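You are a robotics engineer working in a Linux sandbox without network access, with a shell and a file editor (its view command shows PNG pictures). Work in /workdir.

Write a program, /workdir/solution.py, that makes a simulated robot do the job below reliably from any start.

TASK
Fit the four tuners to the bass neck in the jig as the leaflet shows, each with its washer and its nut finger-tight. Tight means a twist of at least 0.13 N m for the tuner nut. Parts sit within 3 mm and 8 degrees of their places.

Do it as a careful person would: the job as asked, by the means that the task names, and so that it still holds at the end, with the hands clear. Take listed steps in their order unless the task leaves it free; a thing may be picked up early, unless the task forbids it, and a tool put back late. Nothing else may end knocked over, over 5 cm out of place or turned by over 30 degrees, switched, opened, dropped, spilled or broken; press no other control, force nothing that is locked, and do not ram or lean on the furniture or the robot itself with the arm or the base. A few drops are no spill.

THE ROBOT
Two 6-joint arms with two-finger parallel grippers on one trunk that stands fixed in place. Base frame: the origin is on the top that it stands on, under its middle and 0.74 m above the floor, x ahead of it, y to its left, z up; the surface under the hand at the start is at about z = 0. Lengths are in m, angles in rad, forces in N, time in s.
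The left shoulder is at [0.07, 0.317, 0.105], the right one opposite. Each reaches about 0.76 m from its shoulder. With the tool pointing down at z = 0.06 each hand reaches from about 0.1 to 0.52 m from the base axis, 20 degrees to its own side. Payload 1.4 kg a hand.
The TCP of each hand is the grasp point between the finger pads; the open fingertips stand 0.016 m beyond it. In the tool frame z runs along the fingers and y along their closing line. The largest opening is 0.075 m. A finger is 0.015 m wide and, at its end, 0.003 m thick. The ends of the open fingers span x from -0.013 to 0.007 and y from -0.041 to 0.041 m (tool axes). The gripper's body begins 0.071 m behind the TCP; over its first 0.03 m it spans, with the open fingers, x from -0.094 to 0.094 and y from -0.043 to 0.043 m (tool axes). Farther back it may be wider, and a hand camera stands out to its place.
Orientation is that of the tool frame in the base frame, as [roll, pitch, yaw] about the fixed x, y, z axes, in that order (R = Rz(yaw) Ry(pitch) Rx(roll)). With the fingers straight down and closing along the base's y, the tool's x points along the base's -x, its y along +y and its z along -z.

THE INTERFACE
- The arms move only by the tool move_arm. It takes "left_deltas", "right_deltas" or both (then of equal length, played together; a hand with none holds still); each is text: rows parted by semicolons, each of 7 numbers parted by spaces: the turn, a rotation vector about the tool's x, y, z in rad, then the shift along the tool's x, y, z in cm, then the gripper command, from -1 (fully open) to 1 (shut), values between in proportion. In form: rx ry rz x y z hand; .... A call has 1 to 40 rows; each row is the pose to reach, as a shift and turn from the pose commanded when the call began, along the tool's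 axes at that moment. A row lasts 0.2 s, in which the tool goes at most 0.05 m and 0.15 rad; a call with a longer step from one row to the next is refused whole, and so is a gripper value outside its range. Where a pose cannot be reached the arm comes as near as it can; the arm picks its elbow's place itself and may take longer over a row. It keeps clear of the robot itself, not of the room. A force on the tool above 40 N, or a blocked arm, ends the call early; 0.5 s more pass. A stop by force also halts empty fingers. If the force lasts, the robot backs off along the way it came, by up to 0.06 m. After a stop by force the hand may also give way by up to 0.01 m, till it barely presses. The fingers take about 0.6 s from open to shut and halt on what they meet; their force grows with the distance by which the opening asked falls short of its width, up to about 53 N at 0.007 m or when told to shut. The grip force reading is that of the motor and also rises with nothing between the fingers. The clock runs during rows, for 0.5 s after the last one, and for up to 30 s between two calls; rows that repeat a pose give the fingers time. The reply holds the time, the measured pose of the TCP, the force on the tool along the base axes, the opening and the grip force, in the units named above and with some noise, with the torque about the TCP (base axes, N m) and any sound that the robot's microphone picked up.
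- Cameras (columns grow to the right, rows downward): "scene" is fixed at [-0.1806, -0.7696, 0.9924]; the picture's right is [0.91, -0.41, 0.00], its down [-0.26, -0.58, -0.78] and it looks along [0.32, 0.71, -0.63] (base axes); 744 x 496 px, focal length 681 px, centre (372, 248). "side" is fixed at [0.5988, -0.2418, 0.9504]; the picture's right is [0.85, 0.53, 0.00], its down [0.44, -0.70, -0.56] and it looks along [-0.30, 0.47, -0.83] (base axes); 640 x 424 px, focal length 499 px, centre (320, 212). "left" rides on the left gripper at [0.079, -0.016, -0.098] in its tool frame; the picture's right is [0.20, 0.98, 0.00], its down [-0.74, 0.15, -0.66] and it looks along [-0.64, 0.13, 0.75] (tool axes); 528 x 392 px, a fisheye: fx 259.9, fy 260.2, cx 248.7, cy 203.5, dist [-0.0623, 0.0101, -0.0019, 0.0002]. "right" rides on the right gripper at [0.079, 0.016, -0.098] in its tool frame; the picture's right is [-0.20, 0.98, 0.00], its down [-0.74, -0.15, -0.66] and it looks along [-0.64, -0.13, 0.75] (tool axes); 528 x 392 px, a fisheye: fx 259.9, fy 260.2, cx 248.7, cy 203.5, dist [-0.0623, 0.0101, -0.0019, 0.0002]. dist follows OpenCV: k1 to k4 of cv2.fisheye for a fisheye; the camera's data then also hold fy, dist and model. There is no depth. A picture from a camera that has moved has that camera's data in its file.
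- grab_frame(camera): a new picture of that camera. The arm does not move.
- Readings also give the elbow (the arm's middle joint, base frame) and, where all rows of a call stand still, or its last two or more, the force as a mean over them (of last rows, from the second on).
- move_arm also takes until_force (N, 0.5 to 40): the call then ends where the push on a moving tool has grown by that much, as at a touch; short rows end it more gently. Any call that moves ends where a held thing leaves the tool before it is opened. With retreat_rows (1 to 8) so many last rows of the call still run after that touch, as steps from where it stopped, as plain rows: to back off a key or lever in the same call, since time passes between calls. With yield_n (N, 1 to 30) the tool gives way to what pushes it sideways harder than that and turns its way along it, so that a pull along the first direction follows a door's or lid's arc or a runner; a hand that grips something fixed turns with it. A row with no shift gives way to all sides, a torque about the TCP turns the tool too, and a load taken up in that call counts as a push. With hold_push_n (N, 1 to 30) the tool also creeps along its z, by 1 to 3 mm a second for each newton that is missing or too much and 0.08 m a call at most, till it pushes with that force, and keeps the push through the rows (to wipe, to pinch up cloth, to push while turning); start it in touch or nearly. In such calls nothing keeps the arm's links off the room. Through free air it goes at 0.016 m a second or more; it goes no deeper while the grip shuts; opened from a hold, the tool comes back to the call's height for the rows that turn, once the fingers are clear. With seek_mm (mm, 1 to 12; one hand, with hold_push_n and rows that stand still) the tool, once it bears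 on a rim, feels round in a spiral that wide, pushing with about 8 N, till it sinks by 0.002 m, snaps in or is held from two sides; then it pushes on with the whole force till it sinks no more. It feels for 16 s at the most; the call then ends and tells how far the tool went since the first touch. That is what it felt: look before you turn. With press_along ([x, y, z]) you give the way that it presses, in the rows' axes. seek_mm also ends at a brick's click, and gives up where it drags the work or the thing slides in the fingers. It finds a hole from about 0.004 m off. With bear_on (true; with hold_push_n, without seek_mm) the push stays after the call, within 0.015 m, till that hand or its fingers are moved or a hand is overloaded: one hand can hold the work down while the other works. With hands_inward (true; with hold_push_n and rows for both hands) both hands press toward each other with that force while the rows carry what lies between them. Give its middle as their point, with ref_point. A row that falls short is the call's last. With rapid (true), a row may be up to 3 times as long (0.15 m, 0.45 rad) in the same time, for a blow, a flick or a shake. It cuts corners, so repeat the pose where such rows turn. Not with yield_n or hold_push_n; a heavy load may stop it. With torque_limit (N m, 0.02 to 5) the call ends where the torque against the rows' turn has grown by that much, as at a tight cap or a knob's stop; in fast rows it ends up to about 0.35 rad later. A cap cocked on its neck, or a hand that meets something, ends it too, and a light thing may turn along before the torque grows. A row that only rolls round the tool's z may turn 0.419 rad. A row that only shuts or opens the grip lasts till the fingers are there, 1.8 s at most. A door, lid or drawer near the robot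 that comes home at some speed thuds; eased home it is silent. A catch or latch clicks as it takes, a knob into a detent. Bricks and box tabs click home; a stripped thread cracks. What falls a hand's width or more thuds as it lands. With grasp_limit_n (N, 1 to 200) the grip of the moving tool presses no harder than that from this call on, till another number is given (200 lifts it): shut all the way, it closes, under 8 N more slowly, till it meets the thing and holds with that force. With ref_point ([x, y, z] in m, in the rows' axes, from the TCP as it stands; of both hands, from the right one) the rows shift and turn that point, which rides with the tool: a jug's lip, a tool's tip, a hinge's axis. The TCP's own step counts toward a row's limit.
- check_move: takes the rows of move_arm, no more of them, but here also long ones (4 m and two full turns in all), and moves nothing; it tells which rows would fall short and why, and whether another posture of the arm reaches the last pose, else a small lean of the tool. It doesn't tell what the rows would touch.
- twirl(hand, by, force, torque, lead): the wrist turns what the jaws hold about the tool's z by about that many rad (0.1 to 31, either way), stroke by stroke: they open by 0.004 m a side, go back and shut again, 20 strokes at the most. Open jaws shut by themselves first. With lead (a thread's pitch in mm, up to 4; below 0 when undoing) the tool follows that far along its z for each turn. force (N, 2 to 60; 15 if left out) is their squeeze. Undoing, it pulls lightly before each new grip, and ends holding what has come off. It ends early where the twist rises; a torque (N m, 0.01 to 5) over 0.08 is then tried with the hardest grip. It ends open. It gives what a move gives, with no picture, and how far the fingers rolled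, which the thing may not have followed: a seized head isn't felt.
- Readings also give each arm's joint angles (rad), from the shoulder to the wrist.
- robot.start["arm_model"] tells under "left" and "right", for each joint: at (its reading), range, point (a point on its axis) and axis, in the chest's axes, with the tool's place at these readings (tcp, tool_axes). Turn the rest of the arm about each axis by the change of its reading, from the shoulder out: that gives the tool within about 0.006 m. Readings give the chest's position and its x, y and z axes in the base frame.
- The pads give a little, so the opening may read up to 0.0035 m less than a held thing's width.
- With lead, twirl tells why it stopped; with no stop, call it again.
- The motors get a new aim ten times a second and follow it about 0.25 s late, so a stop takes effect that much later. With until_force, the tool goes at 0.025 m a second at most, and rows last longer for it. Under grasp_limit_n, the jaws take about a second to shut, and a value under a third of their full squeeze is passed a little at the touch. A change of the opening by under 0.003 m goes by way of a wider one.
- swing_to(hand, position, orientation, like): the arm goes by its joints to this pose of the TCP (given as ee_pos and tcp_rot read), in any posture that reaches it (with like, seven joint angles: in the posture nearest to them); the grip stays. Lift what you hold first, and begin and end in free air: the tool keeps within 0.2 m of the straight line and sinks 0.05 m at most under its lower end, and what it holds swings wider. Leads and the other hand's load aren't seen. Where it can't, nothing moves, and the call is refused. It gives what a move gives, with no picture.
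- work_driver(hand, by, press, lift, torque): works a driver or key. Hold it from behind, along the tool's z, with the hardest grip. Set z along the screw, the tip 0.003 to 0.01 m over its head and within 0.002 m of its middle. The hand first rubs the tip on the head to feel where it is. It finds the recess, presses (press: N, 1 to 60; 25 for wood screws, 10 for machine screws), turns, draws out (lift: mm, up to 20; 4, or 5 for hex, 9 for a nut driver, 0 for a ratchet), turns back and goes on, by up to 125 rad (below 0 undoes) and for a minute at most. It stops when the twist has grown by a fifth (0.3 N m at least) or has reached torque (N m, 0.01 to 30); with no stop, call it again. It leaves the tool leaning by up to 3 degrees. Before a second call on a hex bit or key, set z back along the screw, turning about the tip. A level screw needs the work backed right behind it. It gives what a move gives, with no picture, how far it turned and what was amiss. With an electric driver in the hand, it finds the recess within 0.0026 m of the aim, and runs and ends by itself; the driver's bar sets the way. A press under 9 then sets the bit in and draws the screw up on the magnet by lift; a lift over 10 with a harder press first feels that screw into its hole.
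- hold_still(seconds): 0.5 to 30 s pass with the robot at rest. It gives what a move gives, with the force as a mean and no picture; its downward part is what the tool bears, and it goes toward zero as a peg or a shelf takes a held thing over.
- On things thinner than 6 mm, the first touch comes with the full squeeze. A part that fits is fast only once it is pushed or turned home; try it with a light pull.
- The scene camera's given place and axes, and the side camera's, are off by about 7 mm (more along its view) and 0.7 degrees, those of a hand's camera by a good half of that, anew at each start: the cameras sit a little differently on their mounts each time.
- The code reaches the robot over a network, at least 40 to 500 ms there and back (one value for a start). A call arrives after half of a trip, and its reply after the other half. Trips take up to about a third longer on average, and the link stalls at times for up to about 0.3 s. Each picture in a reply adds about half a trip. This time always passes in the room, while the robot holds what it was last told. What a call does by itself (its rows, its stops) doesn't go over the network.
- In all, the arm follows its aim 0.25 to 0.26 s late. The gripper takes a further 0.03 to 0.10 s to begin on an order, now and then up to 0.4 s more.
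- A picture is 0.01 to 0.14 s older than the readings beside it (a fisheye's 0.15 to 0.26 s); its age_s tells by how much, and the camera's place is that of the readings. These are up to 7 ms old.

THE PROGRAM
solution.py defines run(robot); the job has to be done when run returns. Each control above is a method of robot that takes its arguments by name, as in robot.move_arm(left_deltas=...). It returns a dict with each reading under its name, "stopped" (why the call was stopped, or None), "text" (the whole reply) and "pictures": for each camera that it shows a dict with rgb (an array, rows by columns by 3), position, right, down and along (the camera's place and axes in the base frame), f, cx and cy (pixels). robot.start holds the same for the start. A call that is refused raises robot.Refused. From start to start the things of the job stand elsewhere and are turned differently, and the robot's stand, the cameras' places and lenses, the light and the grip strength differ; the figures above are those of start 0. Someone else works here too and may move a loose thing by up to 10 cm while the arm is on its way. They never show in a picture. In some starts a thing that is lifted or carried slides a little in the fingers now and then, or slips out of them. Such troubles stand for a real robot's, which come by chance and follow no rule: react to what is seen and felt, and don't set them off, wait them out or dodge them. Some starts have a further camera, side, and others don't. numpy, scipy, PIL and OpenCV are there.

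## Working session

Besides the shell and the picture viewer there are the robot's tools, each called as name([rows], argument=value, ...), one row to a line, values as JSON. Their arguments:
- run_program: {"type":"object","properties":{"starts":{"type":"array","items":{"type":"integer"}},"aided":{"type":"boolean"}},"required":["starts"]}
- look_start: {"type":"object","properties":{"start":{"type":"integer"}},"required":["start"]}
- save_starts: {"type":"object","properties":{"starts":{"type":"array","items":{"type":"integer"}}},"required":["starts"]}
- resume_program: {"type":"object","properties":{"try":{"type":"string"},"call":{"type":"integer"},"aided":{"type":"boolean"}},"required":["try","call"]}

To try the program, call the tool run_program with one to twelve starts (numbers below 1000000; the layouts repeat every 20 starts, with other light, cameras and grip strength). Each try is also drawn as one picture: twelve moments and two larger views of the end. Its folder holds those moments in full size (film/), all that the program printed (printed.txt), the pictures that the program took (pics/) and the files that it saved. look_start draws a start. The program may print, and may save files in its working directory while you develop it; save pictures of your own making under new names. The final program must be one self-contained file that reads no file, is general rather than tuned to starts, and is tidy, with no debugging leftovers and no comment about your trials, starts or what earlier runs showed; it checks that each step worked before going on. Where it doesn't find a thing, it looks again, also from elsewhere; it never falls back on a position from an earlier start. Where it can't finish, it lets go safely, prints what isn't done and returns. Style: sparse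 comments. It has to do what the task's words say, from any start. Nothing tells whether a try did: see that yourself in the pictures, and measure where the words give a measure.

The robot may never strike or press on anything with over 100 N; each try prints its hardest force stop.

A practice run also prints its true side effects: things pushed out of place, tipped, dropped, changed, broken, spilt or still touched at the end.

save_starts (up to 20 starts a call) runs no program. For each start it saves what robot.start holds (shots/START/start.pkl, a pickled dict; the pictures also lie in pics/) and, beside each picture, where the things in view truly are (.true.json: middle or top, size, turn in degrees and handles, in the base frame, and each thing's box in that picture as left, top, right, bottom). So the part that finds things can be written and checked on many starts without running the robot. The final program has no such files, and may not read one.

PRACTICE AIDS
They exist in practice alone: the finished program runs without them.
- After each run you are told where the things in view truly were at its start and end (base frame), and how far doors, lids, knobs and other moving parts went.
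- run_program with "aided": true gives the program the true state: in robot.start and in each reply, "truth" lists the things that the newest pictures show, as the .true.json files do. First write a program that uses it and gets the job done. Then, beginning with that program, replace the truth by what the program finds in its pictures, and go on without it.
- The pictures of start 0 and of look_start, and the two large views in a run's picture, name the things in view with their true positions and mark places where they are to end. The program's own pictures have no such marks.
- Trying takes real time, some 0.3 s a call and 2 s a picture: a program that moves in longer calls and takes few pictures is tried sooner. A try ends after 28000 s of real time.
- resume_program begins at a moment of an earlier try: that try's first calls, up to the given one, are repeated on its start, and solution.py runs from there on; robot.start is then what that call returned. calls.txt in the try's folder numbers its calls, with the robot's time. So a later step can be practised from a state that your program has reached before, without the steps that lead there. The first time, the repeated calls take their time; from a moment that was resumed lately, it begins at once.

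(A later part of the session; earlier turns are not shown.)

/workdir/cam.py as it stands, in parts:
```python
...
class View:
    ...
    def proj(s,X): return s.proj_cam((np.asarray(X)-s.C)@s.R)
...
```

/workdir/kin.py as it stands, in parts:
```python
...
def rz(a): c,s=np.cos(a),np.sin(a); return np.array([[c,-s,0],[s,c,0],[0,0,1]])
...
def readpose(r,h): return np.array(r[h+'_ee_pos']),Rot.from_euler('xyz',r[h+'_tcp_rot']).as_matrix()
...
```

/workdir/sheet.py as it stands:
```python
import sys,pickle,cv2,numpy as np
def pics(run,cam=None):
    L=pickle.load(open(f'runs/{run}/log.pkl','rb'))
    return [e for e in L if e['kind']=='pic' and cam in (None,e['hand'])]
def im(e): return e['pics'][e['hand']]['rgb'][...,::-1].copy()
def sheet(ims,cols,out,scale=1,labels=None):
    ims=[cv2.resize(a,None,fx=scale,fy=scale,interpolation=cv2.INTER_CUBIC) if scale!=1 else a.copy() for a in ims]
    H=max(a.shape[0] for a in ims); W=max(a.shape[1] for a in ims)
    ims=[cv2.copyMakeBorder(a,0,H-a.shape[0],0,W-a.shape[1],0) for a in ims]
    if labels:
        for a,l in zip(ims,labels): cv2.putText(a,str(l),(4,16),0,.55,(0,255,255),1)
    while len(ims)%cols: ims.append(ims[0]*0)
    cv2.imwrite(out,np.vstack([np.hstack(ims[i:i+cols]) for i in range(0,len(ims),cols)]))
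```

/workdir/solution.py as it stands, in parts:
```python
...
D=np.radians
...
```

View /workdir/v/a.png

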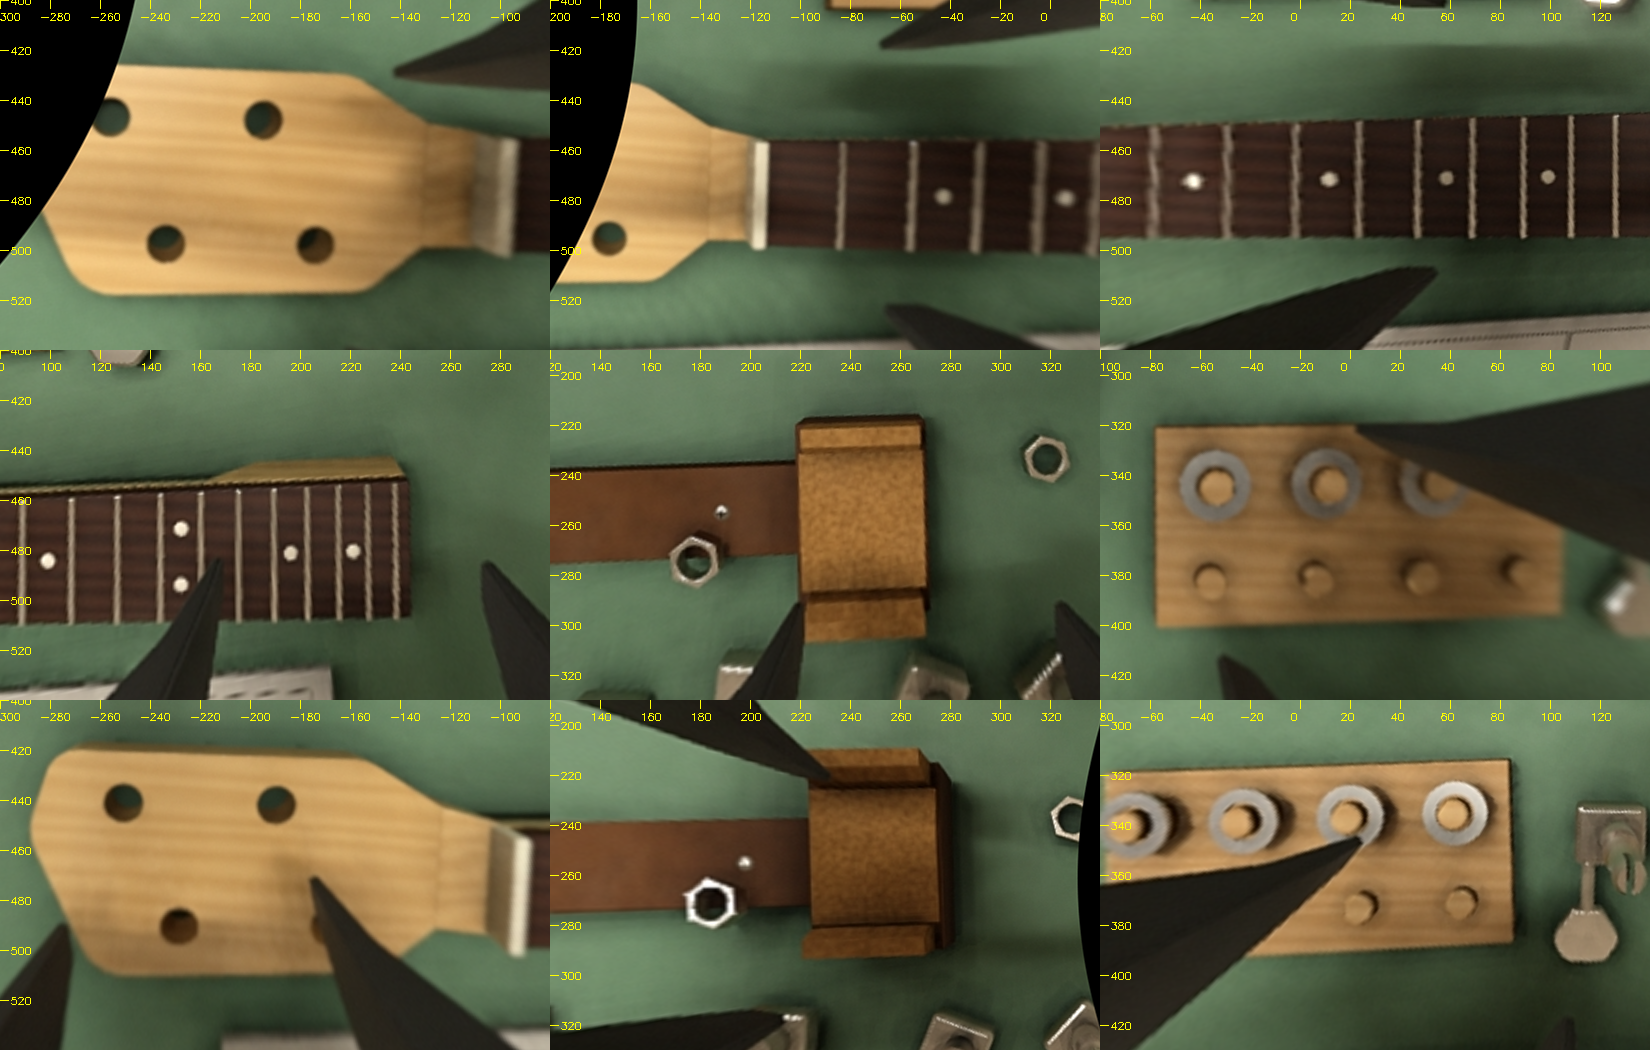

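```bash
cd /workdir; python3 -c "
from sheet import *; from cam import *
ims=[]
for run,h in (('005_start15','right'),('005_start6','left')):
  for e in pics(run,h)[:4]:
    v=View(e['pics'][h]); P,R=readpose(e['read'],h); w=e['read'][h+'_width']
    a=(255*(im(e)/255.)**.6).astype(np.uint8); S=3; x0,y0=110,130
    a=cv2.resize(a[y0:y0+150,x0:x0+280],None,fx=S,fy=S,interpolation=cv2.INTER_CUBIC)
    for sy in (-1,1):
      for x,z,c in ((.007,.016,(0,0,255)),(-.013,.016,(255,0,0)),(0,0,(0,255,255))):
        u=(v.proj(P+R@[x,sy*w/2,z])-[x0,y0]+.5)*S-.5; cv2.circle(a,tuple(np.round(u).astype(int)),2,c,-1)
    print(h,w,R.T@(v.C-P),(R.T@v.R).T.ravel())
    ims.append(a)
sheet([ims[i] for i in (0,2,3,5,6,7)],2,'v/a.png')
"
```

```text
right 0.0529 [ 0.0782  0.0161 -0.099 ] [-0.2027  0.9792  0.0003 -0.739  -0.1527 -0.6562 -0.6425 -0.1332  0.7546]
right 0.026 [ 0.0783  0.0161 -0.099 ] [-0.2028  0.9792  0.0008 -0.7389 -0.1525 -0.6564 -0.6426 -0.1338  0.7544]
right 0.0 [ 0.0783  0.016  -0.099 ] [-0.2026  0.9793 -0.0009 -0.7385 -0.1534 -0.6566 -0.6431 -0.1324  0.7542]
right 0.0749 [ 0.078   0.016  -0.0993] [-0.2028  0.9792  0.0001 -0.7386 -0.153  -0.6566 -0.6429 -0.1332  0.7542]
left 0.0532 [ 0.0786 -0.0163 -0.0979] [ 0.2035  0.9791 -0.001  -0.7383  0.1528 -0.6569 -0.643   0.1344  0.754 ]
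left 0.0259 [ 0.0786 -0.0164 -0.0978] [ 0.2034  0.9791 -0.0009 -0.7386  0.1528 -0.6566 -0.6428  0.1343  0.7542]
left 0.0 [ 0.0785 -0.0163 -0.098 ] [ 0.2033  0.9791 -0.001  -0.7386  0.1527 -0.6566 -0.6428  0.1342  0.7542]
left 0.0747 [ 0.0785 -0.0163 -0.098 ] [ 0.2031  0.9792 -0.001  -0.7386  0.1526 -0.6567 -0.6428  0.1341  0.7542]
```

View /workdir/v/a.png

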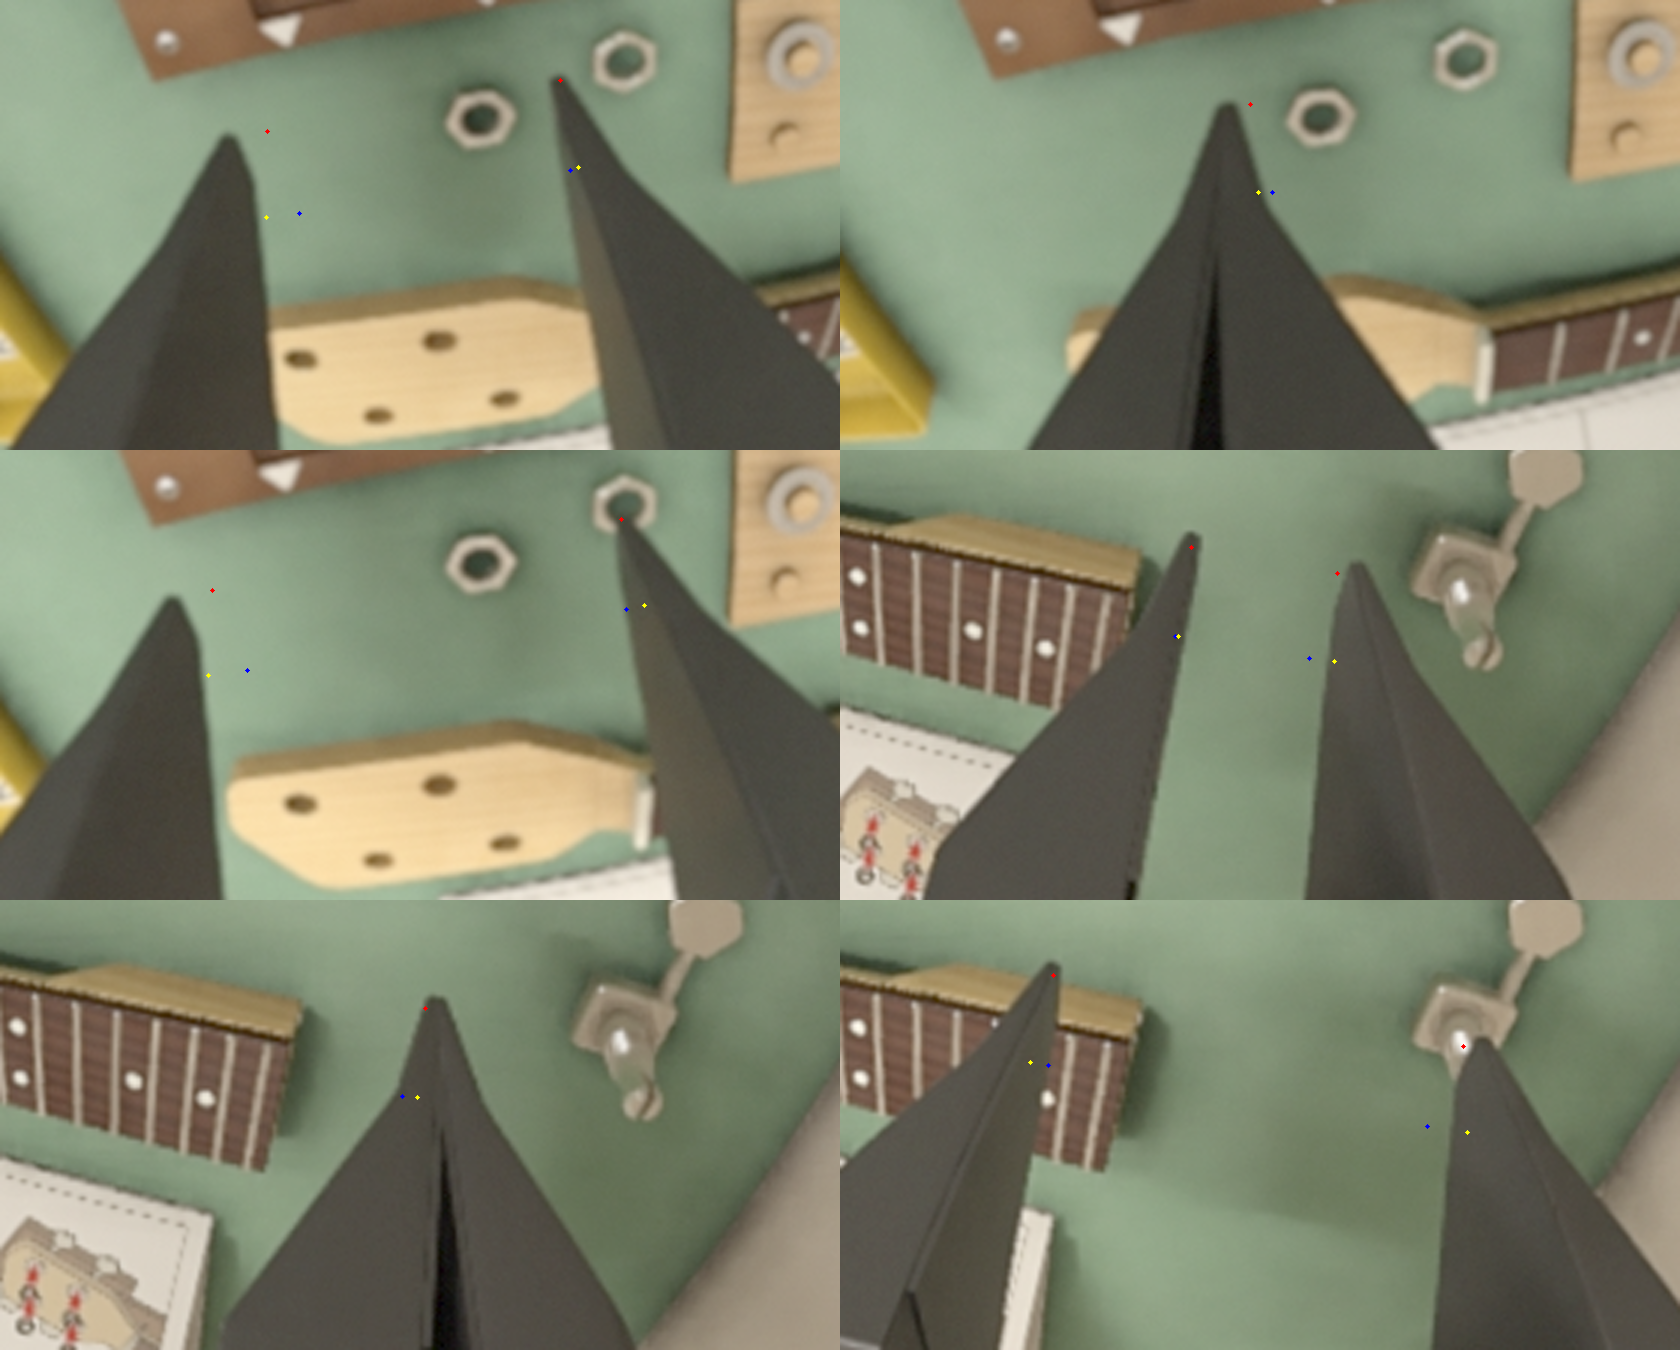

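```bash
cd /workdir; cat > edges.py <<'EOF'
import numpy as np, cv2
from cam import *
TABLE,BRIGHT,DARK,WOOD=0,1,2,3
def prep(v,width=None,tool=None):
    a=v.rgb.astype(np.float32); b=cv2.GaussianBlur(a,(0,0),.7)
    v.lum=b.mean(2); v.green=np.log((b[...,1]+4)/(b[...,0]+4))
    top=v.green[v.lum>30]; top=top[top>.12]; v.g0=float(np.median(top)) if len(top)>500 else .25
    v.img=np.dstack([b,v.green]).astype(np.float32)
    dark=((v.lum<np.median(v.lum[v.green>v.g0-.05])*.42)&(v.green>v.g0-.45)&(v.green<v.g0-.1))|(v.lum<8)
    dark=cv2.morphologyEx(dark.astype(np.uint8),cv2.MORPH_CLOSE,np.ones((3,3)))
    dark=cv2.morphologyEx(dark,cv2.MORPH_OPEN,np.ones((5,5)))
    n,lab=cv2.connectedComponents(dark); keep=np.unique(np.r_[lab[-1],lab[0,:20],lab[0,-20:],lab[300]]); m=np.isin(lab,keep[keep>0])
    v.block=cv2.dilate(m.astype(np.uint8),np.ones((9,9)))
    return v
def line(a,b,kind,side=0,n=None,out=None,trim=.1,w=1.):
    """rows: point, tangent, outward, kind, side, weight.  side>0: seen from outside only, side<0: from inside only"""
    a,b=np.array(a,float),np.array(b,float); L=np.linalg.norm(b-a); t=(b-a)/L
    o=np.array([t[1],-t[0],0]) if out is None else np.array(out,float)
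    s=trim+(1-2*trim)*(np.arange(n)+.5)/n
    return np.c_[a+s[:,None]*(b-a),np.tile(np.r_[t,o,kind,side,w],(n,1))]
def poly(pts,z,kind,side,ns,trim=.1,w=1.):
    return np.vstack([line([*pts[i],z],[*pts[(i+1)%len(pts)],z],kind,side,n,trim=trim,w=w) for i,n in enumerate(ns) if n])
def circle(x,y,z,r,kind,n,side=0,w=1.):
    a=np.arange(n)*2*np.pi/n; c,s,o=np.cos(a),np.sin(a),np.zeros(n)
    return np.c_[x+r*c,y+r*s,o+z,-s,c,o,c,s,o,o+kind,o+side,o+w]
def sample(img,uv):
    uv=uv.astype(np.float32); sh=uv.shape[:-1]; uv=uv.reshape(len(uv),-1,2)
    return cv2.remap(img,uv[...,0],uv[...,1],cv2.INTER_LINEAR).reshape(*sh,-1)
def measure(v,M,R,t,reach):
    """edge points of model M at pose R,t -> index, normal, pixel, weight"""
    X=M[:,:3]@R.T+t; T=M[:,3:6]@R.T; O=M[:,6:9]@R.T; d=v.C-X; dist=np.linalg.norm(d,axis=1); face=(O*d).sum(1)/dist
    uv=v.proj(X); H,W=v.lum.shape
    good=np.where(M[:,10]>0,face>.12,np.where(M[:,10]<0,face<-.03,True))&(uv>4).all(1)&(uv<[W-5,H-5]).all(1)&(dist<.42)&(d[:,2]>.3*dist)
    i=np.flatnonzero(good); i=i[v.block[uv[i,1].astype(int),uv[i,0].astype(int)]==0]
    if len(i)==0: return i,np.zeros((0,2)),np.zeros((0,2)),np.zeros(0)
    X,uv,kind=X[i],uv[i],M[i,9]
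    tg=v.proj(X+T[i]*1e-4)-uv; tg/=np.linalg.norm(tg,axis=1,keepdims=True); n=np.c_[tg[:,1],-tg[:,0]]
    n*=np.sign(((v.proj(X+O[i]*1e-4)-uv)*n).sum(1))[:,None]
    s=np.arange(-reach-2.5,reach+2.51,.5); p=uv[:,None]+s[None,:,None]*n[:,None]
    prof=sum(sample(v.img,p+k*tg[:,None]) for k in (-.8,0,.8))/3
    ins,out=prof[:,:-8],prof[:,8:]; s=s[4:-4]
    grad=prof[:,5:-3,:3]-prof[:,3:-5,:3]
    li,lo=ins[...,:3].mean(2)+6,out[...,:3].mean(2)+6; k=kind[:,None]
    score=np.select([k==TABLE,k==BRIGHT,k==DARK],[np.clip((out[...,3]-ins[...,3])/.25,0,1)*(out[...,3]>v.g0-.12),np.clip(np.log(li/lo)/.5,0,1),np.clip(np.log(lo/li)/.5,0,1)],np.clip((ins[...,3]-out[...,3])/.25,0,1))
    axis=out[...,:3]-ins[...,:3]; axis/=np.linalg.norm(axis,axis=2,keepdims=True)+1e-6
    mag=np.maximum((grad*axis).sum(2),0)
    peak=(mag[:,1:-1]>=mag[:,:-2])&(mag[:,1:-1]>mag[:,2:])
    val=peak*(score*np.sqrt(mag))[:,1:-1]*np.exp(-.5*(s[1:-1]/(reach*.8))**2)
    j=val.argmax(1)+1; r=np.arange(len(i)); a,b,c=mag[r,j-1],mag[r,j],mag[r,j+1]
    off=s[j]+.5*np.clip(.5*(a-c)/np.minimum(a-2*b+c,-1e-6),-.5,.5)
    hit=uv+off[:,None]*n; w=score[r,j]*M[i,11]*(val.max(1)>0)*(b>3)*(score[r,j]>.35)
    w=w*(v.block[np.clip(hit[:,1].astype(int),0,H-1),np.clip(hit[:,0].astype(int),0,W-1)]==0)
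    return i,n,hit,w
def lin(v,X,n,hit):
    u=v.proj(X); r=((u-hit)*n).sum(1)
    g=np.stack([((v.proj(X+e*1e-5)-u)*n).sum(1)*1e5 for e in np.eye(3)],1)
    return r,g
EOF
cat > models.py <<'EOF'
from edges import *
D0=dict(jh=.014,jw=.048,j0=-.075,j1=.075,av=.030,a0=.038,a1=.0465,aw=.0065,bw=.019,bh=.010,
  cv0=.405,cv1=.455,cz=.026,cw=.027,
  hu=.024,hv=.030,hs=.009,hr=.0075,hz=.014,nw=.044,n0=-.045,n1=.055,nu2=.025,nv2=.085,fz=.030,nut=.101,L=.54,fw0=.021,fw1=.027,fe=.458,fr=.0011,dr=.003,
  pw=.038,pl=.08,pz=.008,pu=-.019,wr=.0125,wz=.017,wv=.04)
def jig(d):
    globals().update(d); box=[(-jw,j0),(jw,j0),(jw,j1),(-jw,j1)]
    M=[poly(box,jh,TABLE,-1,(14,22,0,22),.04),poly(box,0,TABLE,1,(14,22,0,22),.04,.3)]
    for s in (-1,1):
        for v in (-av,av): M.append(poly([(s*a0,v-s*aw),(s*a1,v),(s*a0,v+s*aw)],jh,BRIGHT,0,(4,4,5),.15))
        for z,side,w in ((jh,-1,1),(0,1,.3)): M.append(line([s*.024,j1,z],[s*jw,j1,z],TABLE,side,3,out=[0,1,0],w=w))
        for z,side,w in ((bh,-1,1),(0,1,.3)): M.append(line([s*bw,j1+.01,z],[s*bw,.385,z],TABLE,side,40,out=[s,0,0],trim=0,w=w))
    return np.vstack(M)
def neck(d):
    globals().update(d); M=[]
    for s in (-1,1):
        for v in (-hv,hv): M.append(circle(s*hu,v+s*hs,hz,hr,DARK,12))
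        M.append(line([s*nw,n0,hz],[s*nw,n1,hz],TABLE,-1,12,out=[s,0,0]))
        M.append(line([s*nw,n1,hz],[s*nu2,nv2,hz],TABLE,-1,4,out=[s*.84,.53,0],trim=.25))
        M.append(line([s*fw0,nut,fz],[s*fw1,fe,fz],TABLE,-1,45,out=[s,0,0],trim=.02))
    M.append(line([-.022,fe,fz],[.022,fe,fz],TABLE,-1,6,out=[0,1,0]))
    f=nut+L*(1-2**(-np.arange(20)/12))
    for k in range(1,19):
        for s in (-1,1): M.append(line([-.02,f[k]+s*fr,fz+.0005],[.02,f[k]+s*fr,fz+.0005],BRIGHT,0,4,out=[0,s,0],w=.5))
    for k in (3,5,7,9,15,17): M.append(circle(0,(f[k]+f[k-1])/2,fz,dr,BRIGHT,8))
    return np.vstack(M)
def board(d):
    globals().update(d); box=[(-pw,-pl),(pw,-pl),(pw,pl),(-pw,pl)]
    M=[poly(box,pz,TABLE,-1,(10,20,10,20),.04),poly(box,0,TABLE,1,(10,20,10,20),.04,.3)]
    for k in range(4): M.append(circle(pu,(k-1.5)*wv,wz,wr,WOOD,16,side=-1))
    return np.vstack(M)
MODELS=[jig,neck,board]
EOF
cat > ba.py <<'EOF'
import sys,json,pickle
from models import *; from sheet import *
def objs(st):
    T=json.load(open(f'shots/{st}/pics/000_scene.true.json'))['things']
    n=[t for t in T if t['name']=='bass neck'][0]; a=np.radians(n['yaw']+90); p=np.array(n['centre'])-rz(a)@[0,.194,0]
    W=[t for t in T if t['name']=='tuner washer']; c=np.mean([w['centre'] for w in W],0); b=np.radians(W[0]['yaw']-90); c=c+rz(b)@[.019,0,0]
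    return np.array([[0,0,0],[p[0],p[1],a],[c[0],c[1],b]])
def fitcam(v,Ms,O,reaches,tool,sig=(.006,.06)):
    C0,R0=v.C0,v.R0
    for reach in reaches:
        ms=[]
        for M,o in zip(Ms,O):
            R,t=rz(o[2]),np.r_[o[:2],0]; i,n,hit,w=measure(v,M,R,t,reach); ms.append((M[i,:3]@R.T+t,n,hit,w))
        X,n,hit,w=[np.concatenate(x) for x in zip(*ms)]
        if len(X)<10: return 0,0
        for _ in range(3):
            r,g=lin(v,X,n,hit); J=-np.c_[g,np.cross(X-v.piv,g)]; ww=w/(1+(r/(reach*.25))**2)/(reach*.25)**2*.3
            Pm=np.diag(1/np.repeat(sig,3)**2); x=np.r_[v.piv-v.piv0,Rot.from_matrix(v.R@R0.T).as_rotvec()]
            d=np.linalg.solve(J.T@(J*ww[:,None])+Pm,-J.T@(ww*r)-Pm@x); step(v,d)
    return ((w>0)&(np.abs(r)<.7)).sum(),len(r)
def step(v,d):
    Q=Rot.from_rotvec(d[3:]).as_matrix(); v.C=v.piv+Q@(v.C-v.piv)+d[:3]; v.piv=v.piv+d[:3]; v.R=Q@v.R
def draw(v,Ms,O):
    a=cv2.resize(v.rgb[...,::-1],None,fx=2,fy=2,interpolation=cv2.INTER_CUBIC); a[cv2.resize(v.block,None,fx=2,fy=2)>0,0]=120
    for M,o in zip(Ms,O):
        R,t=rz(o[2]),np.r_[o[:2],0]; i,n,hit,w=measure(v,M,R,t,2); u=v.proj(M[i,:3]@R.T+t)
        for p,h,ww in zip(u,hit,w): cv2.circle(a,tuple(np.round(2*p+.5).astype(int)),1,(0,255,255) if ww>0 and np.linalg.norm(p-h)<.7 else (0,0,255),-1)
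    return a[:620]
def load(run):
    V=[]
    for e in pics(run):
        if e['tag']=='fingers': continue
        v=prep(View(e['pics'][e['hand']])); v.hand=e['hand']; v.C0,v.R0=v.C.copy(),v.R.copy(); v.tool=readpose(e['read'],v.hand); v.piv=v.tool[0].copy(); v.piv0=v.piv.copy(); v.read=e['read']; v.cmd=(e['P'],e['R']); V.append(v)
    return V
if __name__=='__main__':
    S={}
    for st,j in ((16,(.256,-.185,0)),(15,(.256,-.185,0)),(7,(.256,-.185,0)),(6,(.256,-.185,0)),(17,(.256,-.185,0))):
        V=load(f'005_start{st}'); O=objs(st); Ms=[m(D0) for m in MODELS]
        v=V[0]; best=None
        for dx in (-.02,0,.02):
          for dy in (-.02,0,.02):
            v.C,v.R,v.piv=v.C0.copy(),v.R0.copy(),v.piv0.copy(); O[0]=np.array(j)+[dx,dy,0]
            s=fitcam(v,Ms[:1],O[:1],(16,16,8,4,2,2),None,(.02,.06))
            if best is None or s[0]>best[0][0]: best=(s,O[0]-np.r_[(v.piv-v.piv0)[:2],0],v.R@v.R0.T)
        O[0]=best[1]; print(st,best[:2],np.degrees(Rot.from_matrix(best[2]).as_rotvec())); out=[]
        for v in V:
            v.C,v.R,v.piv=v.C0.copy(),v.R0.copy(),v.piv0.copy()
            s=fitcam(v,Ms,O,(20,16,12,8,6,4,3),None); out.append('%d/%d'%s)
        print(' '.join(out)); S[st]=(V,O)
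        if st==15: sheet([draw(V[i],Ms,O) for i in (0,14,20,31,38,41)],2,'v/a.png',.8)
    pickle.dump({st:([(v.C,v.R,v.piv) for v in V],O) for st,(V,O) in S.items()},open('ba0.pkl','wb'))
EOF
time python3 ba.py
```

```text
16 ((np.int64(104), 123), array([ 0.2571, -0.1767,  0.    ])) [ 1.0719 -1.6464 -1.4997]
150/334 122/252 144/265 152/249 221/333 216/328 180/297 237/398 105/196 89/167 151/287 199/321 203/413 198/379 141/300 198/274 121/363 204/365 230/461 241/359 184/343 82/155 39/103 141/208 131/247 205/345 111/148 102/135 48/101 47/96 23/160 73/233 18/114 49/178 81/271 72/257 103/198 208/373 165/365 103/361 74/343 83/328 64/331 64/302 115/321 89/359 45/254 65/309 36/216 60/266 51/216
15 ((np.int64(111), 130), array([ 0.2508, -0.1798,  0.    ])) [ 0.48   -0.8553 -1.0018]
99/330 144/273 116/270 120/241 130/302 169/316 127/290 138/380 103/189 74/168 111/306 140/338 137/392 117/366 123/321 115/258 144/309 129/353 148/402 162/373 157/352 80/157 53/103 109/211 118/240 139/339 68/144 70/138 40/103 38/98 123/168 156/204 100/112 90/186 158/264 159/226 183/214 235/363 237/348 213/339 176/356 158/338 124/342 157/299 142/351 199/391 136/297 108/289 101/243 166/285 154/198
7 ((np.int64(106), 130), array([ 0.2551, -0.1671,  0.    ])) [-4.3442  2.4747  2.4748]
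120/372 145/253 112/271 122/283 137/332 111/312 129/324 154/398 84/187 74/163 108/313 120/346 155/423 148/396 95/324 94/279 108/329 181/359 194/441 127/398 102/388 92/165 36/107 124/223 141/264 155/368 87/188 74/151 65/146 65/146 124/159 166/239 93/107 114/190 75/205 99/239 193/214 234/367 258/368 225/352 203/371 161/328 161/357 182/294 235/376 193/369 117/285 142/284 113/242 181/288 166/205
6 ((np.int64(107), 127), array([ 0.2501, -0.1685,  0.    ])) [-2.4641  1.7611 -1.0067]
111/332 128/260 91/289 104/248 107/350 136/341 114/309 105/367 74/213 48/186 116/288 98/311 153/404 94/352 125/320 100/233 193/332 132/370 115/416 180/399 141/370 82/136 44/110 140/197 136/243 116/327 62/182 52/157 43/117 44/113 131/158 158/228 109/123 104/185 122/194 160/232 207/230 222/354 247/341 207/320 167/354 138/338 156/353 177/317 217/355 162/351 116/290 126/293 85/256 158/320 57/185
17 ((np.int64(101), 128), array([ 0.2563, -0.1672,  0.    ])) [-2.5385  4.8889 -1.7586]
76/372 123/267 102/204 90/227 95/333 133/303 107/292 144/353 89/189 77/168 141/328 139/344 134/341 166/418 70/260 99/236 101/309 131/312 189/428 102/381 178/345 70/136 45/112 108/181 122/230 146/351 90/203 91/175 63/113 62/106 184/226 200/252 134/146 159/238 194/259 107/277 224/240 277/382 234/321 239/354 219/383 165/305 159/341 222/349 257/405 183/356 121/268 141/270 90/215 194/295 204/246
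real	0m20.100s
user	0m17.651s
sys	0m2.641s
```

View /workdir/v/a.png

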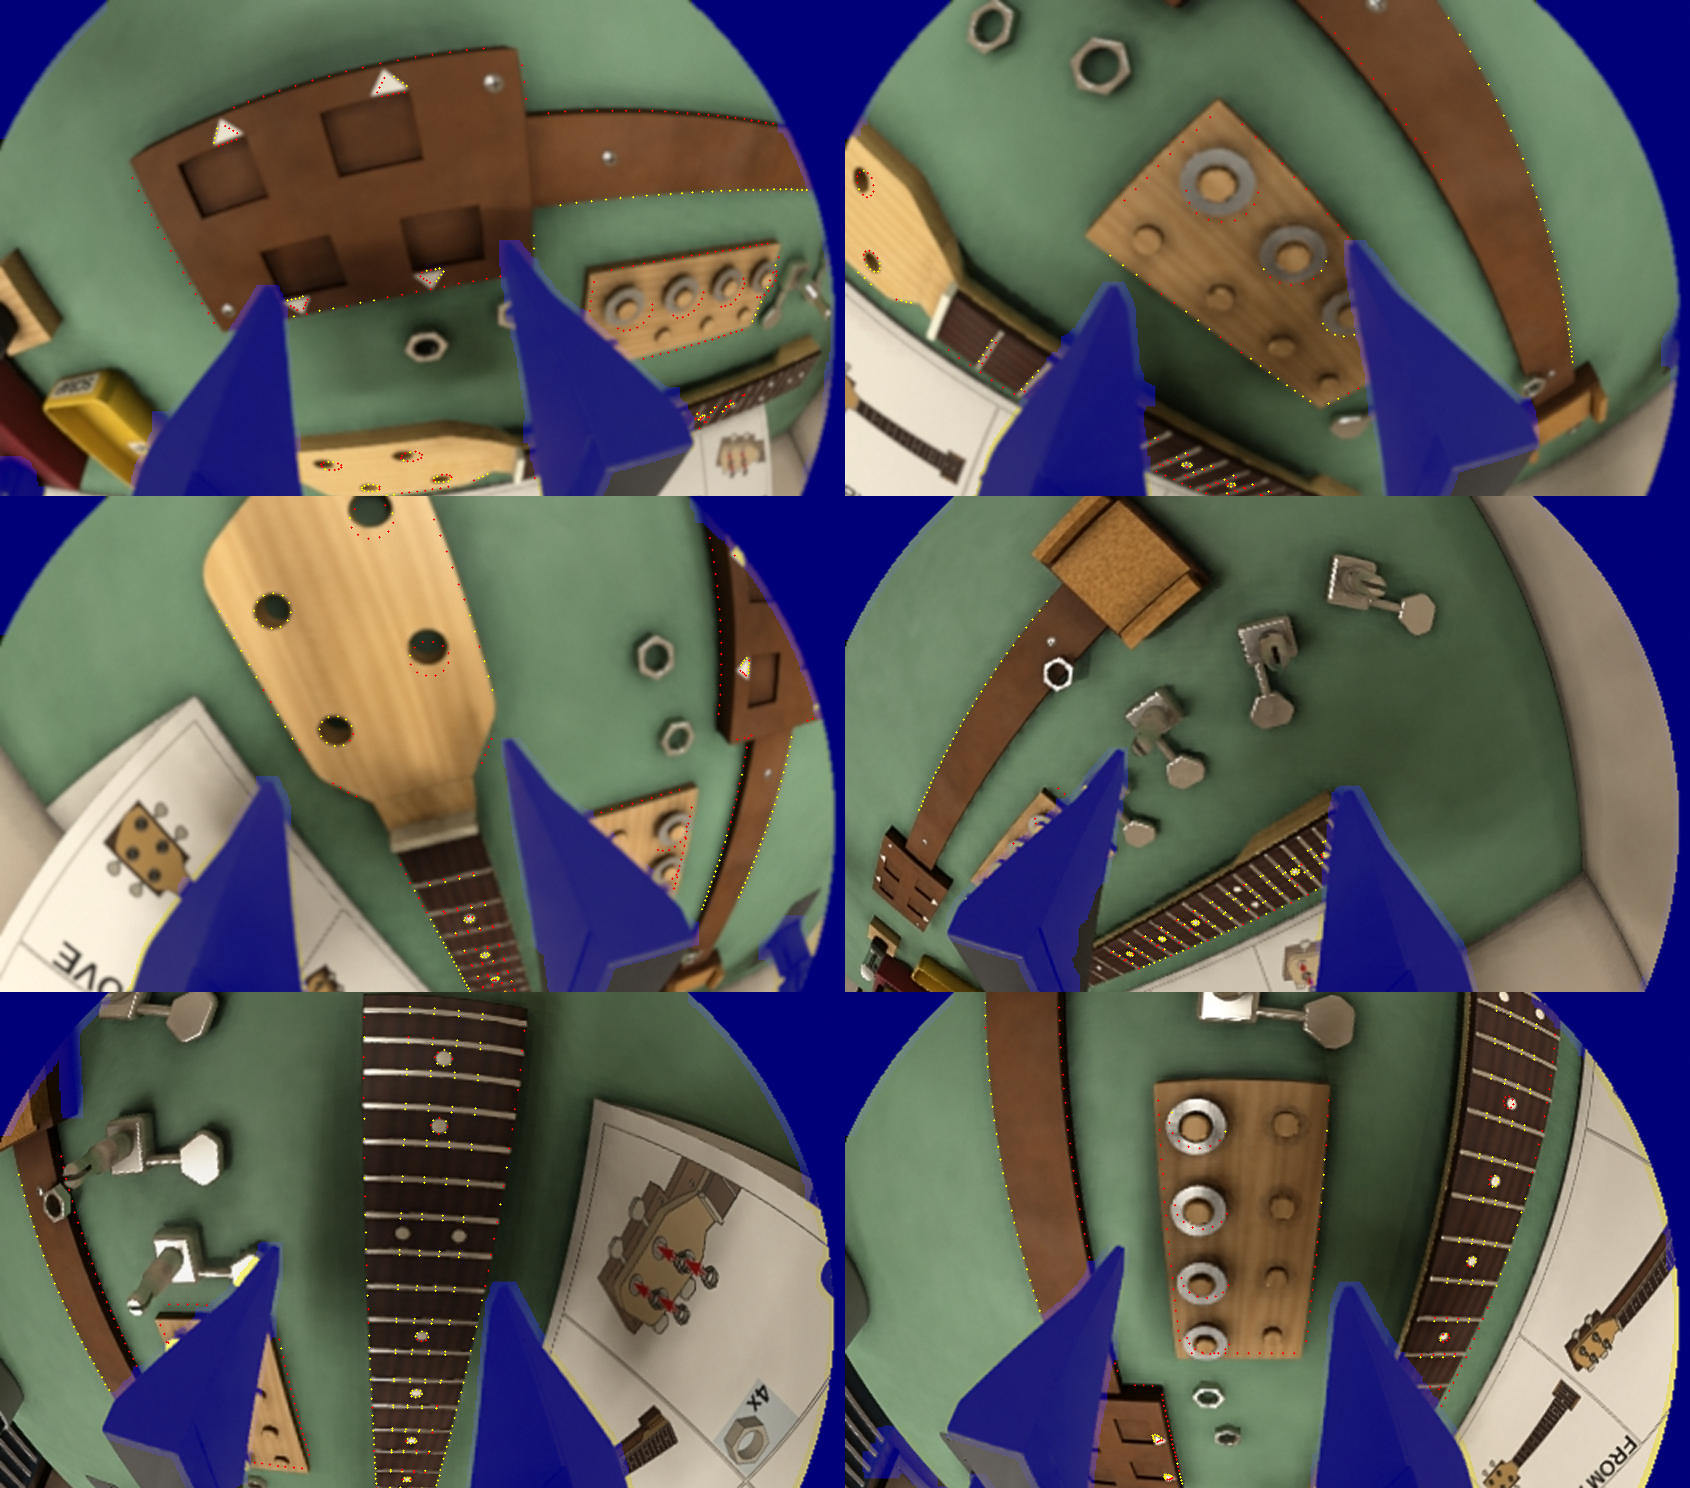

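```bash
cd /workdir; cat > ba2.py <<'EOF'
from ba import *
import scipy.sparse as sp, scipy.sparse.linalg as spl
np.set_printoptions(legacy='1.25')
def joint(S,D,reaches,fixed=('fe','wv'),models=MODELS):
    keys=[k for k in D if k not in fixed]; nd=len(keys); Dini=dict(D)
    for reach in reaches:
        Ms=[m(D) for m in models]
        dM=[np.stack([(m({**D,k:D[k]+1e-5})-M)[:,:3]*1e5 for k in keys],2) for m,M in zip(models,Ms)]
        N=nd+sum(3*len(O)+6*len(V) for V,O in S.values()); A=np.zeros((N,N)); b=np.zeros(N); at=nd; allr=[]
        for k,key in enumerate(keys): A[k,k]+=1/.01**2; b[k]-=(D[key]-Dini[key])/.01**2
        for st,(V,O) in S.items():
            o0=at; at+=3*len(O); A[range(o0,at),range(o0,at)]+=1e3
            for v in V:
                ci=np.arange(at,at+6); at+=6; v.inl=0; v.info=np.zeros((6,6))
                for m,(M,o) in enumerate(zip(Ms,O)):
                    R,t=rz(o[2]),np.r_[o[:2],0]; i,n,hit,w=measure(v,M,R,t,reach)
                    if len(i)==0: continue
                    X=M[i,:3]@R.T+t; r,g=lin(v,X,n,hit); s=reach*.15; ww=w/(1+(r/s)**2)/s**2*.3; v.inl+=((w>0)&(abs(r)<.5)).sum(); allr.append(r[w>0])
                    J=np.c_[np.einsum('ni,nik->nk',g@R,dM[m][i]),g[:,:2],np.cross(X-t,g)[:,2],-g,-np.cross(X-v.piv,g)]
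                    idx=np.r_[:nd,o0+3*m:o0+3*m+3,ci]; H=J.T@(J*ww[:,None]); A[np.ix_(idx,idx)]+=H; b[idx]-=J.T@(ww*r); v.info+=H[-6:,-6:]
                Pm=1/np.repeat((.008,.06),3)**2; x=np.r_[v.piv-v.piv0,Rot.from_matrix(v.R@v.R0.T).as_rotvec()]
                A[ci,ci]+=Pm; b[ci]-=Pm*x
        d=spl.spsolve(sp.csc_matrix(A),b); at=nd
        for k,key in enumerate(keys): D[key]+=d[k]
        for st,(V,O) in S.items():
            O+=d[at:at+3*len(O)].reshape(-1,3); at+=3*len(O)
            for v in V: step(v,d[at:at+6]); at+=6
        allr=np.abs(np.concatenate(allr)); print(reach,np.median(allr).round(3),(allr<.5).mean().round(3),end=' | ')
    print({k:round(1000*x,2) for k,x in D.items()})
def restore(f):
    B=pickle.load(open(f,'rb')); S={}
    for st,(P,O) in B.items():
        V=load(f'005_start{st}')
        for v,p in zip(V,P): v.C,v.R,v.piv=p[:3]; v.info=p[3] if len(p)>3 else None
        S[st]=(V,O)
    return S
def store(S,f): pickle.dump({st:([(v.C,v.R,v.piv,v.info) for v in V],O) for st,(V,O) in S.items()},open(f,'wb'))
if __name__=='__main__':
    S=restore('ba0.pkl'); D=dict(D0)
    joint(S,D,(10,10,10,8,8,8,6,6,6,5,5,4,4))
    Ms=[m(D) for m in MODELS]
    for st,(V,O) in S.items():
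        for v in V:
            old=(v.C,v.R,v.piv); s0=fitcam(v,Ms,O,(3,3),None)[0]; old=(v.C,v.R,v.piv)
            u=[w for w in V if w.hand==v.hand]; dr=np.median([Rot.from_matrix(w.R0.T@w.R).as_rotvec() for w in u],0)
            v.C,v.R,v.piv=v.C0.copy(),v.R0.copy(),v.piv0.copy(); step(v,np.r_[0,0,0,v.R0@dr])
            if fitcam(v,Ms,O,(20,16,12,8,6,4,3,3),None)[0]<s0: v.C,v.R,v.piv=old
    joint(S,D,(4,4,3,3,3,2.5,2.5,2.5,2.5,2.5))
    for st,(V,O) in S.items(): print(st,O.ravel(),objs(st)[1:].ravel(),[v.inl for v in V])
    store(S,'ba1.pkl'); pickle.dump(D,open('dims.pkl','wb'))
EOF
time python3 ba2.py
```

```text
10 0.651 0.426 | 10 0.349 0.624 | 10 0.264 0.717 | 8 0.241 0.752 | 8 0.229 0.766 | 8 0.226 0.77 | 6 0.219 0.786 | 6 0.214 0.788 | 6 0.212 0.79 | 5 0.207 0.802 | 5 0.204 0.805 | 4 0.198 0.816 | 4 0.196 0.816 | {'jh': 16.0, 'jw': 48.61, 'j0': -73.77, 'j1': 74.93, 'av': 29.36, 'a0': 38.63, 'a1': 47.63, 'aw': 6.62, 'bw': 20.27, 'bh': 9.0, 'cv0': 405.0, 'cv1': 455.0, 'cz': 26.0, 'cw': 27.0, 'hu': 24.3, 'hv': 29.31, 'hs': 11.1, 'hr': 7.25, 'hz': 14.09, 'nw': 43.6, 'n0': -44.9, 'n1': 59.67, 'nu2': 23.69, 'nv2': 83.97, 'fz': 28.29, 'nut': 102.18, 'L': 539.66, 'fw0': 20.43, 'fw1': 27.66, 'fe': 458.0, 'fr': 1.5, 'dr': 2.76, 'pw': 38.24, 'pl': 80.72, 'pz': 7.72, 'pu': -19.14, 'wr': 12.51, 'wz': 16.78, 'wv': 40.0}
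4 0.194 0.826 | 4 0.192 0.827 | 3 0.188 0.838 | 3 0.184 0.838 | 3 0.183 0.838 | 2.5 0.181 0.843 | 2.5 0.179 0.843 | 2.5 0.178 0.843 | 2.5 0.178 0.843 | 2.5 0.177 0.843 | {'jh': 16.0, 'jw': 48.59, 'j0': -73.74, 'j1': 74.91, 'av': 29.35, 'a0': 38.62, 'a1': 47.61, 'aw': 6.62, 'bw': 20.27, 'bh': 9.01, 'cv0': 405.0, 'cv1': 455.0, 'cz': 26.0, 'cw': 27.0, 'hu': 24.3, 'hv': 29.3, 'hs': 11.11, 'hr': 7.25, 'hz': 14.04, 'nw': 43.54, 'n0': -44.7, 'n1': 59.77, 'nu2': 23.62, 'nv2': 84.01, 'fz': 28.27, 'nut': 102.16, 'L': 539.74, 'fw0': 20.39, 'fw1': 27.63, 'fe': 458.0, 'fr': 1.52, 'dr': 2.75, 'pw': 38.23, 'pl': 80.72, 'pz': 7.66, 'pu': -19.13, 'wr': 12.49, 'wz': 16.71, 'wv': 40.0}
16 [ 0.2578 -0.1772  0.0114  0.4792 -0.207   0.0268  0.3566  0.0129  0.0122] [ 0.4764 -0.21    0.0175  0.357   0.015   0.    ] [271, 217, 225, 198, 256, 301, 275, 328, 190, 152, 226, 251, 347, 286, 208, 235, 242, 322, 344, 234, 219, 113, 54, 177, 210, 311, 129, 119, 73, 69, 62, 101, 17, 64, 87, 105, 121, 169, 144, 132, 125, 109, 56, 62, 114, 112, 52, 118, 41, 154, 75]
15 [ 0.256  -0.1819  0.0053  0.4714 -0.2115 -0.0156  0.356   0.0078  0.0064] [ 0.4706 -0.208  -0.0175  0.357   0.015   0.    ] [231, 201, 190, 166, 179, 259, 215, 243, 153, 145, 200, 226, 244, 233, 146, 203, 164, 226, 217, 203, 202, 112, 71, 162, 170, 252, 114, 109, 69, 64, 132, 169, 89, 139, 211, 157, 171, 307, 245, 245, 275, 295, 304, 236, 295, 345, 292, 247, 207, 207, 174]
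7 [ 0.2529 -0.1695 -0.0106  0.468  -0.2187  0.0105  0.356   0.0186 -0.01  ] [ 0.4694 -0.224   0.0175  0.357   0.015   0.    ] [248, 214, 222, 224, 238, 228, 215, 289, 163, 138, 200, 221, 273, 264, 184, 115, 101, 242, 324, 234, 239, 133, 78, 181, 209, 276, 115, 101, 108, 101, 121, 181, 94, 134, 190, 144, 172, 276, 237, 259, 271, 287, 306, 227, 296, 335, 256, 239, 209, 221, 163]
6 [ 0.2533 -0.1716 -0.0108  0.4593 -0.203  -0.0359  0.3596 -0.051  -0.0119] [ 0.4626 -0.207  -0.0175  0.361  -0.052   0.    ] [253, 219, 218, 222, 249, 280, 265, 330, 198, 164, 233, 247, 319, 261, 221, 208, 242, 284, 336, 235, 245, 112, 70, 180, 197, 279, 132, 121, 75, 71, 129, 181, 99, 130, 182, 191, 182, 280, 216, 252, 280, 307, 320, 241, 285, 299, 259, 248, 216, 218, 169]
17 [ 0.2579 -0.1689 -0.003   0.4702 -0.1695 -0.0023  0.3594  0.0199 -0.0022] [ 0.467 -0.178  0.     0.357  0.015  0.   ] [275, 235, 176, 82, 95, 249, 249, 289, 170, 152, 248, 254, 266, 307, 227, 205, 96, 278, 337, 252, 244, 96, 64, 163, 203, 298, 143, 130, 91, 86, 192, 205, 125, 177, 213, 218, 183, 302, 206, 271, 317, 265, 304, 273, 329, 338, 249, 237, 184, 232, 215]
real	0m51.391s
user	0m49.097s
sys	0m2.496s
```

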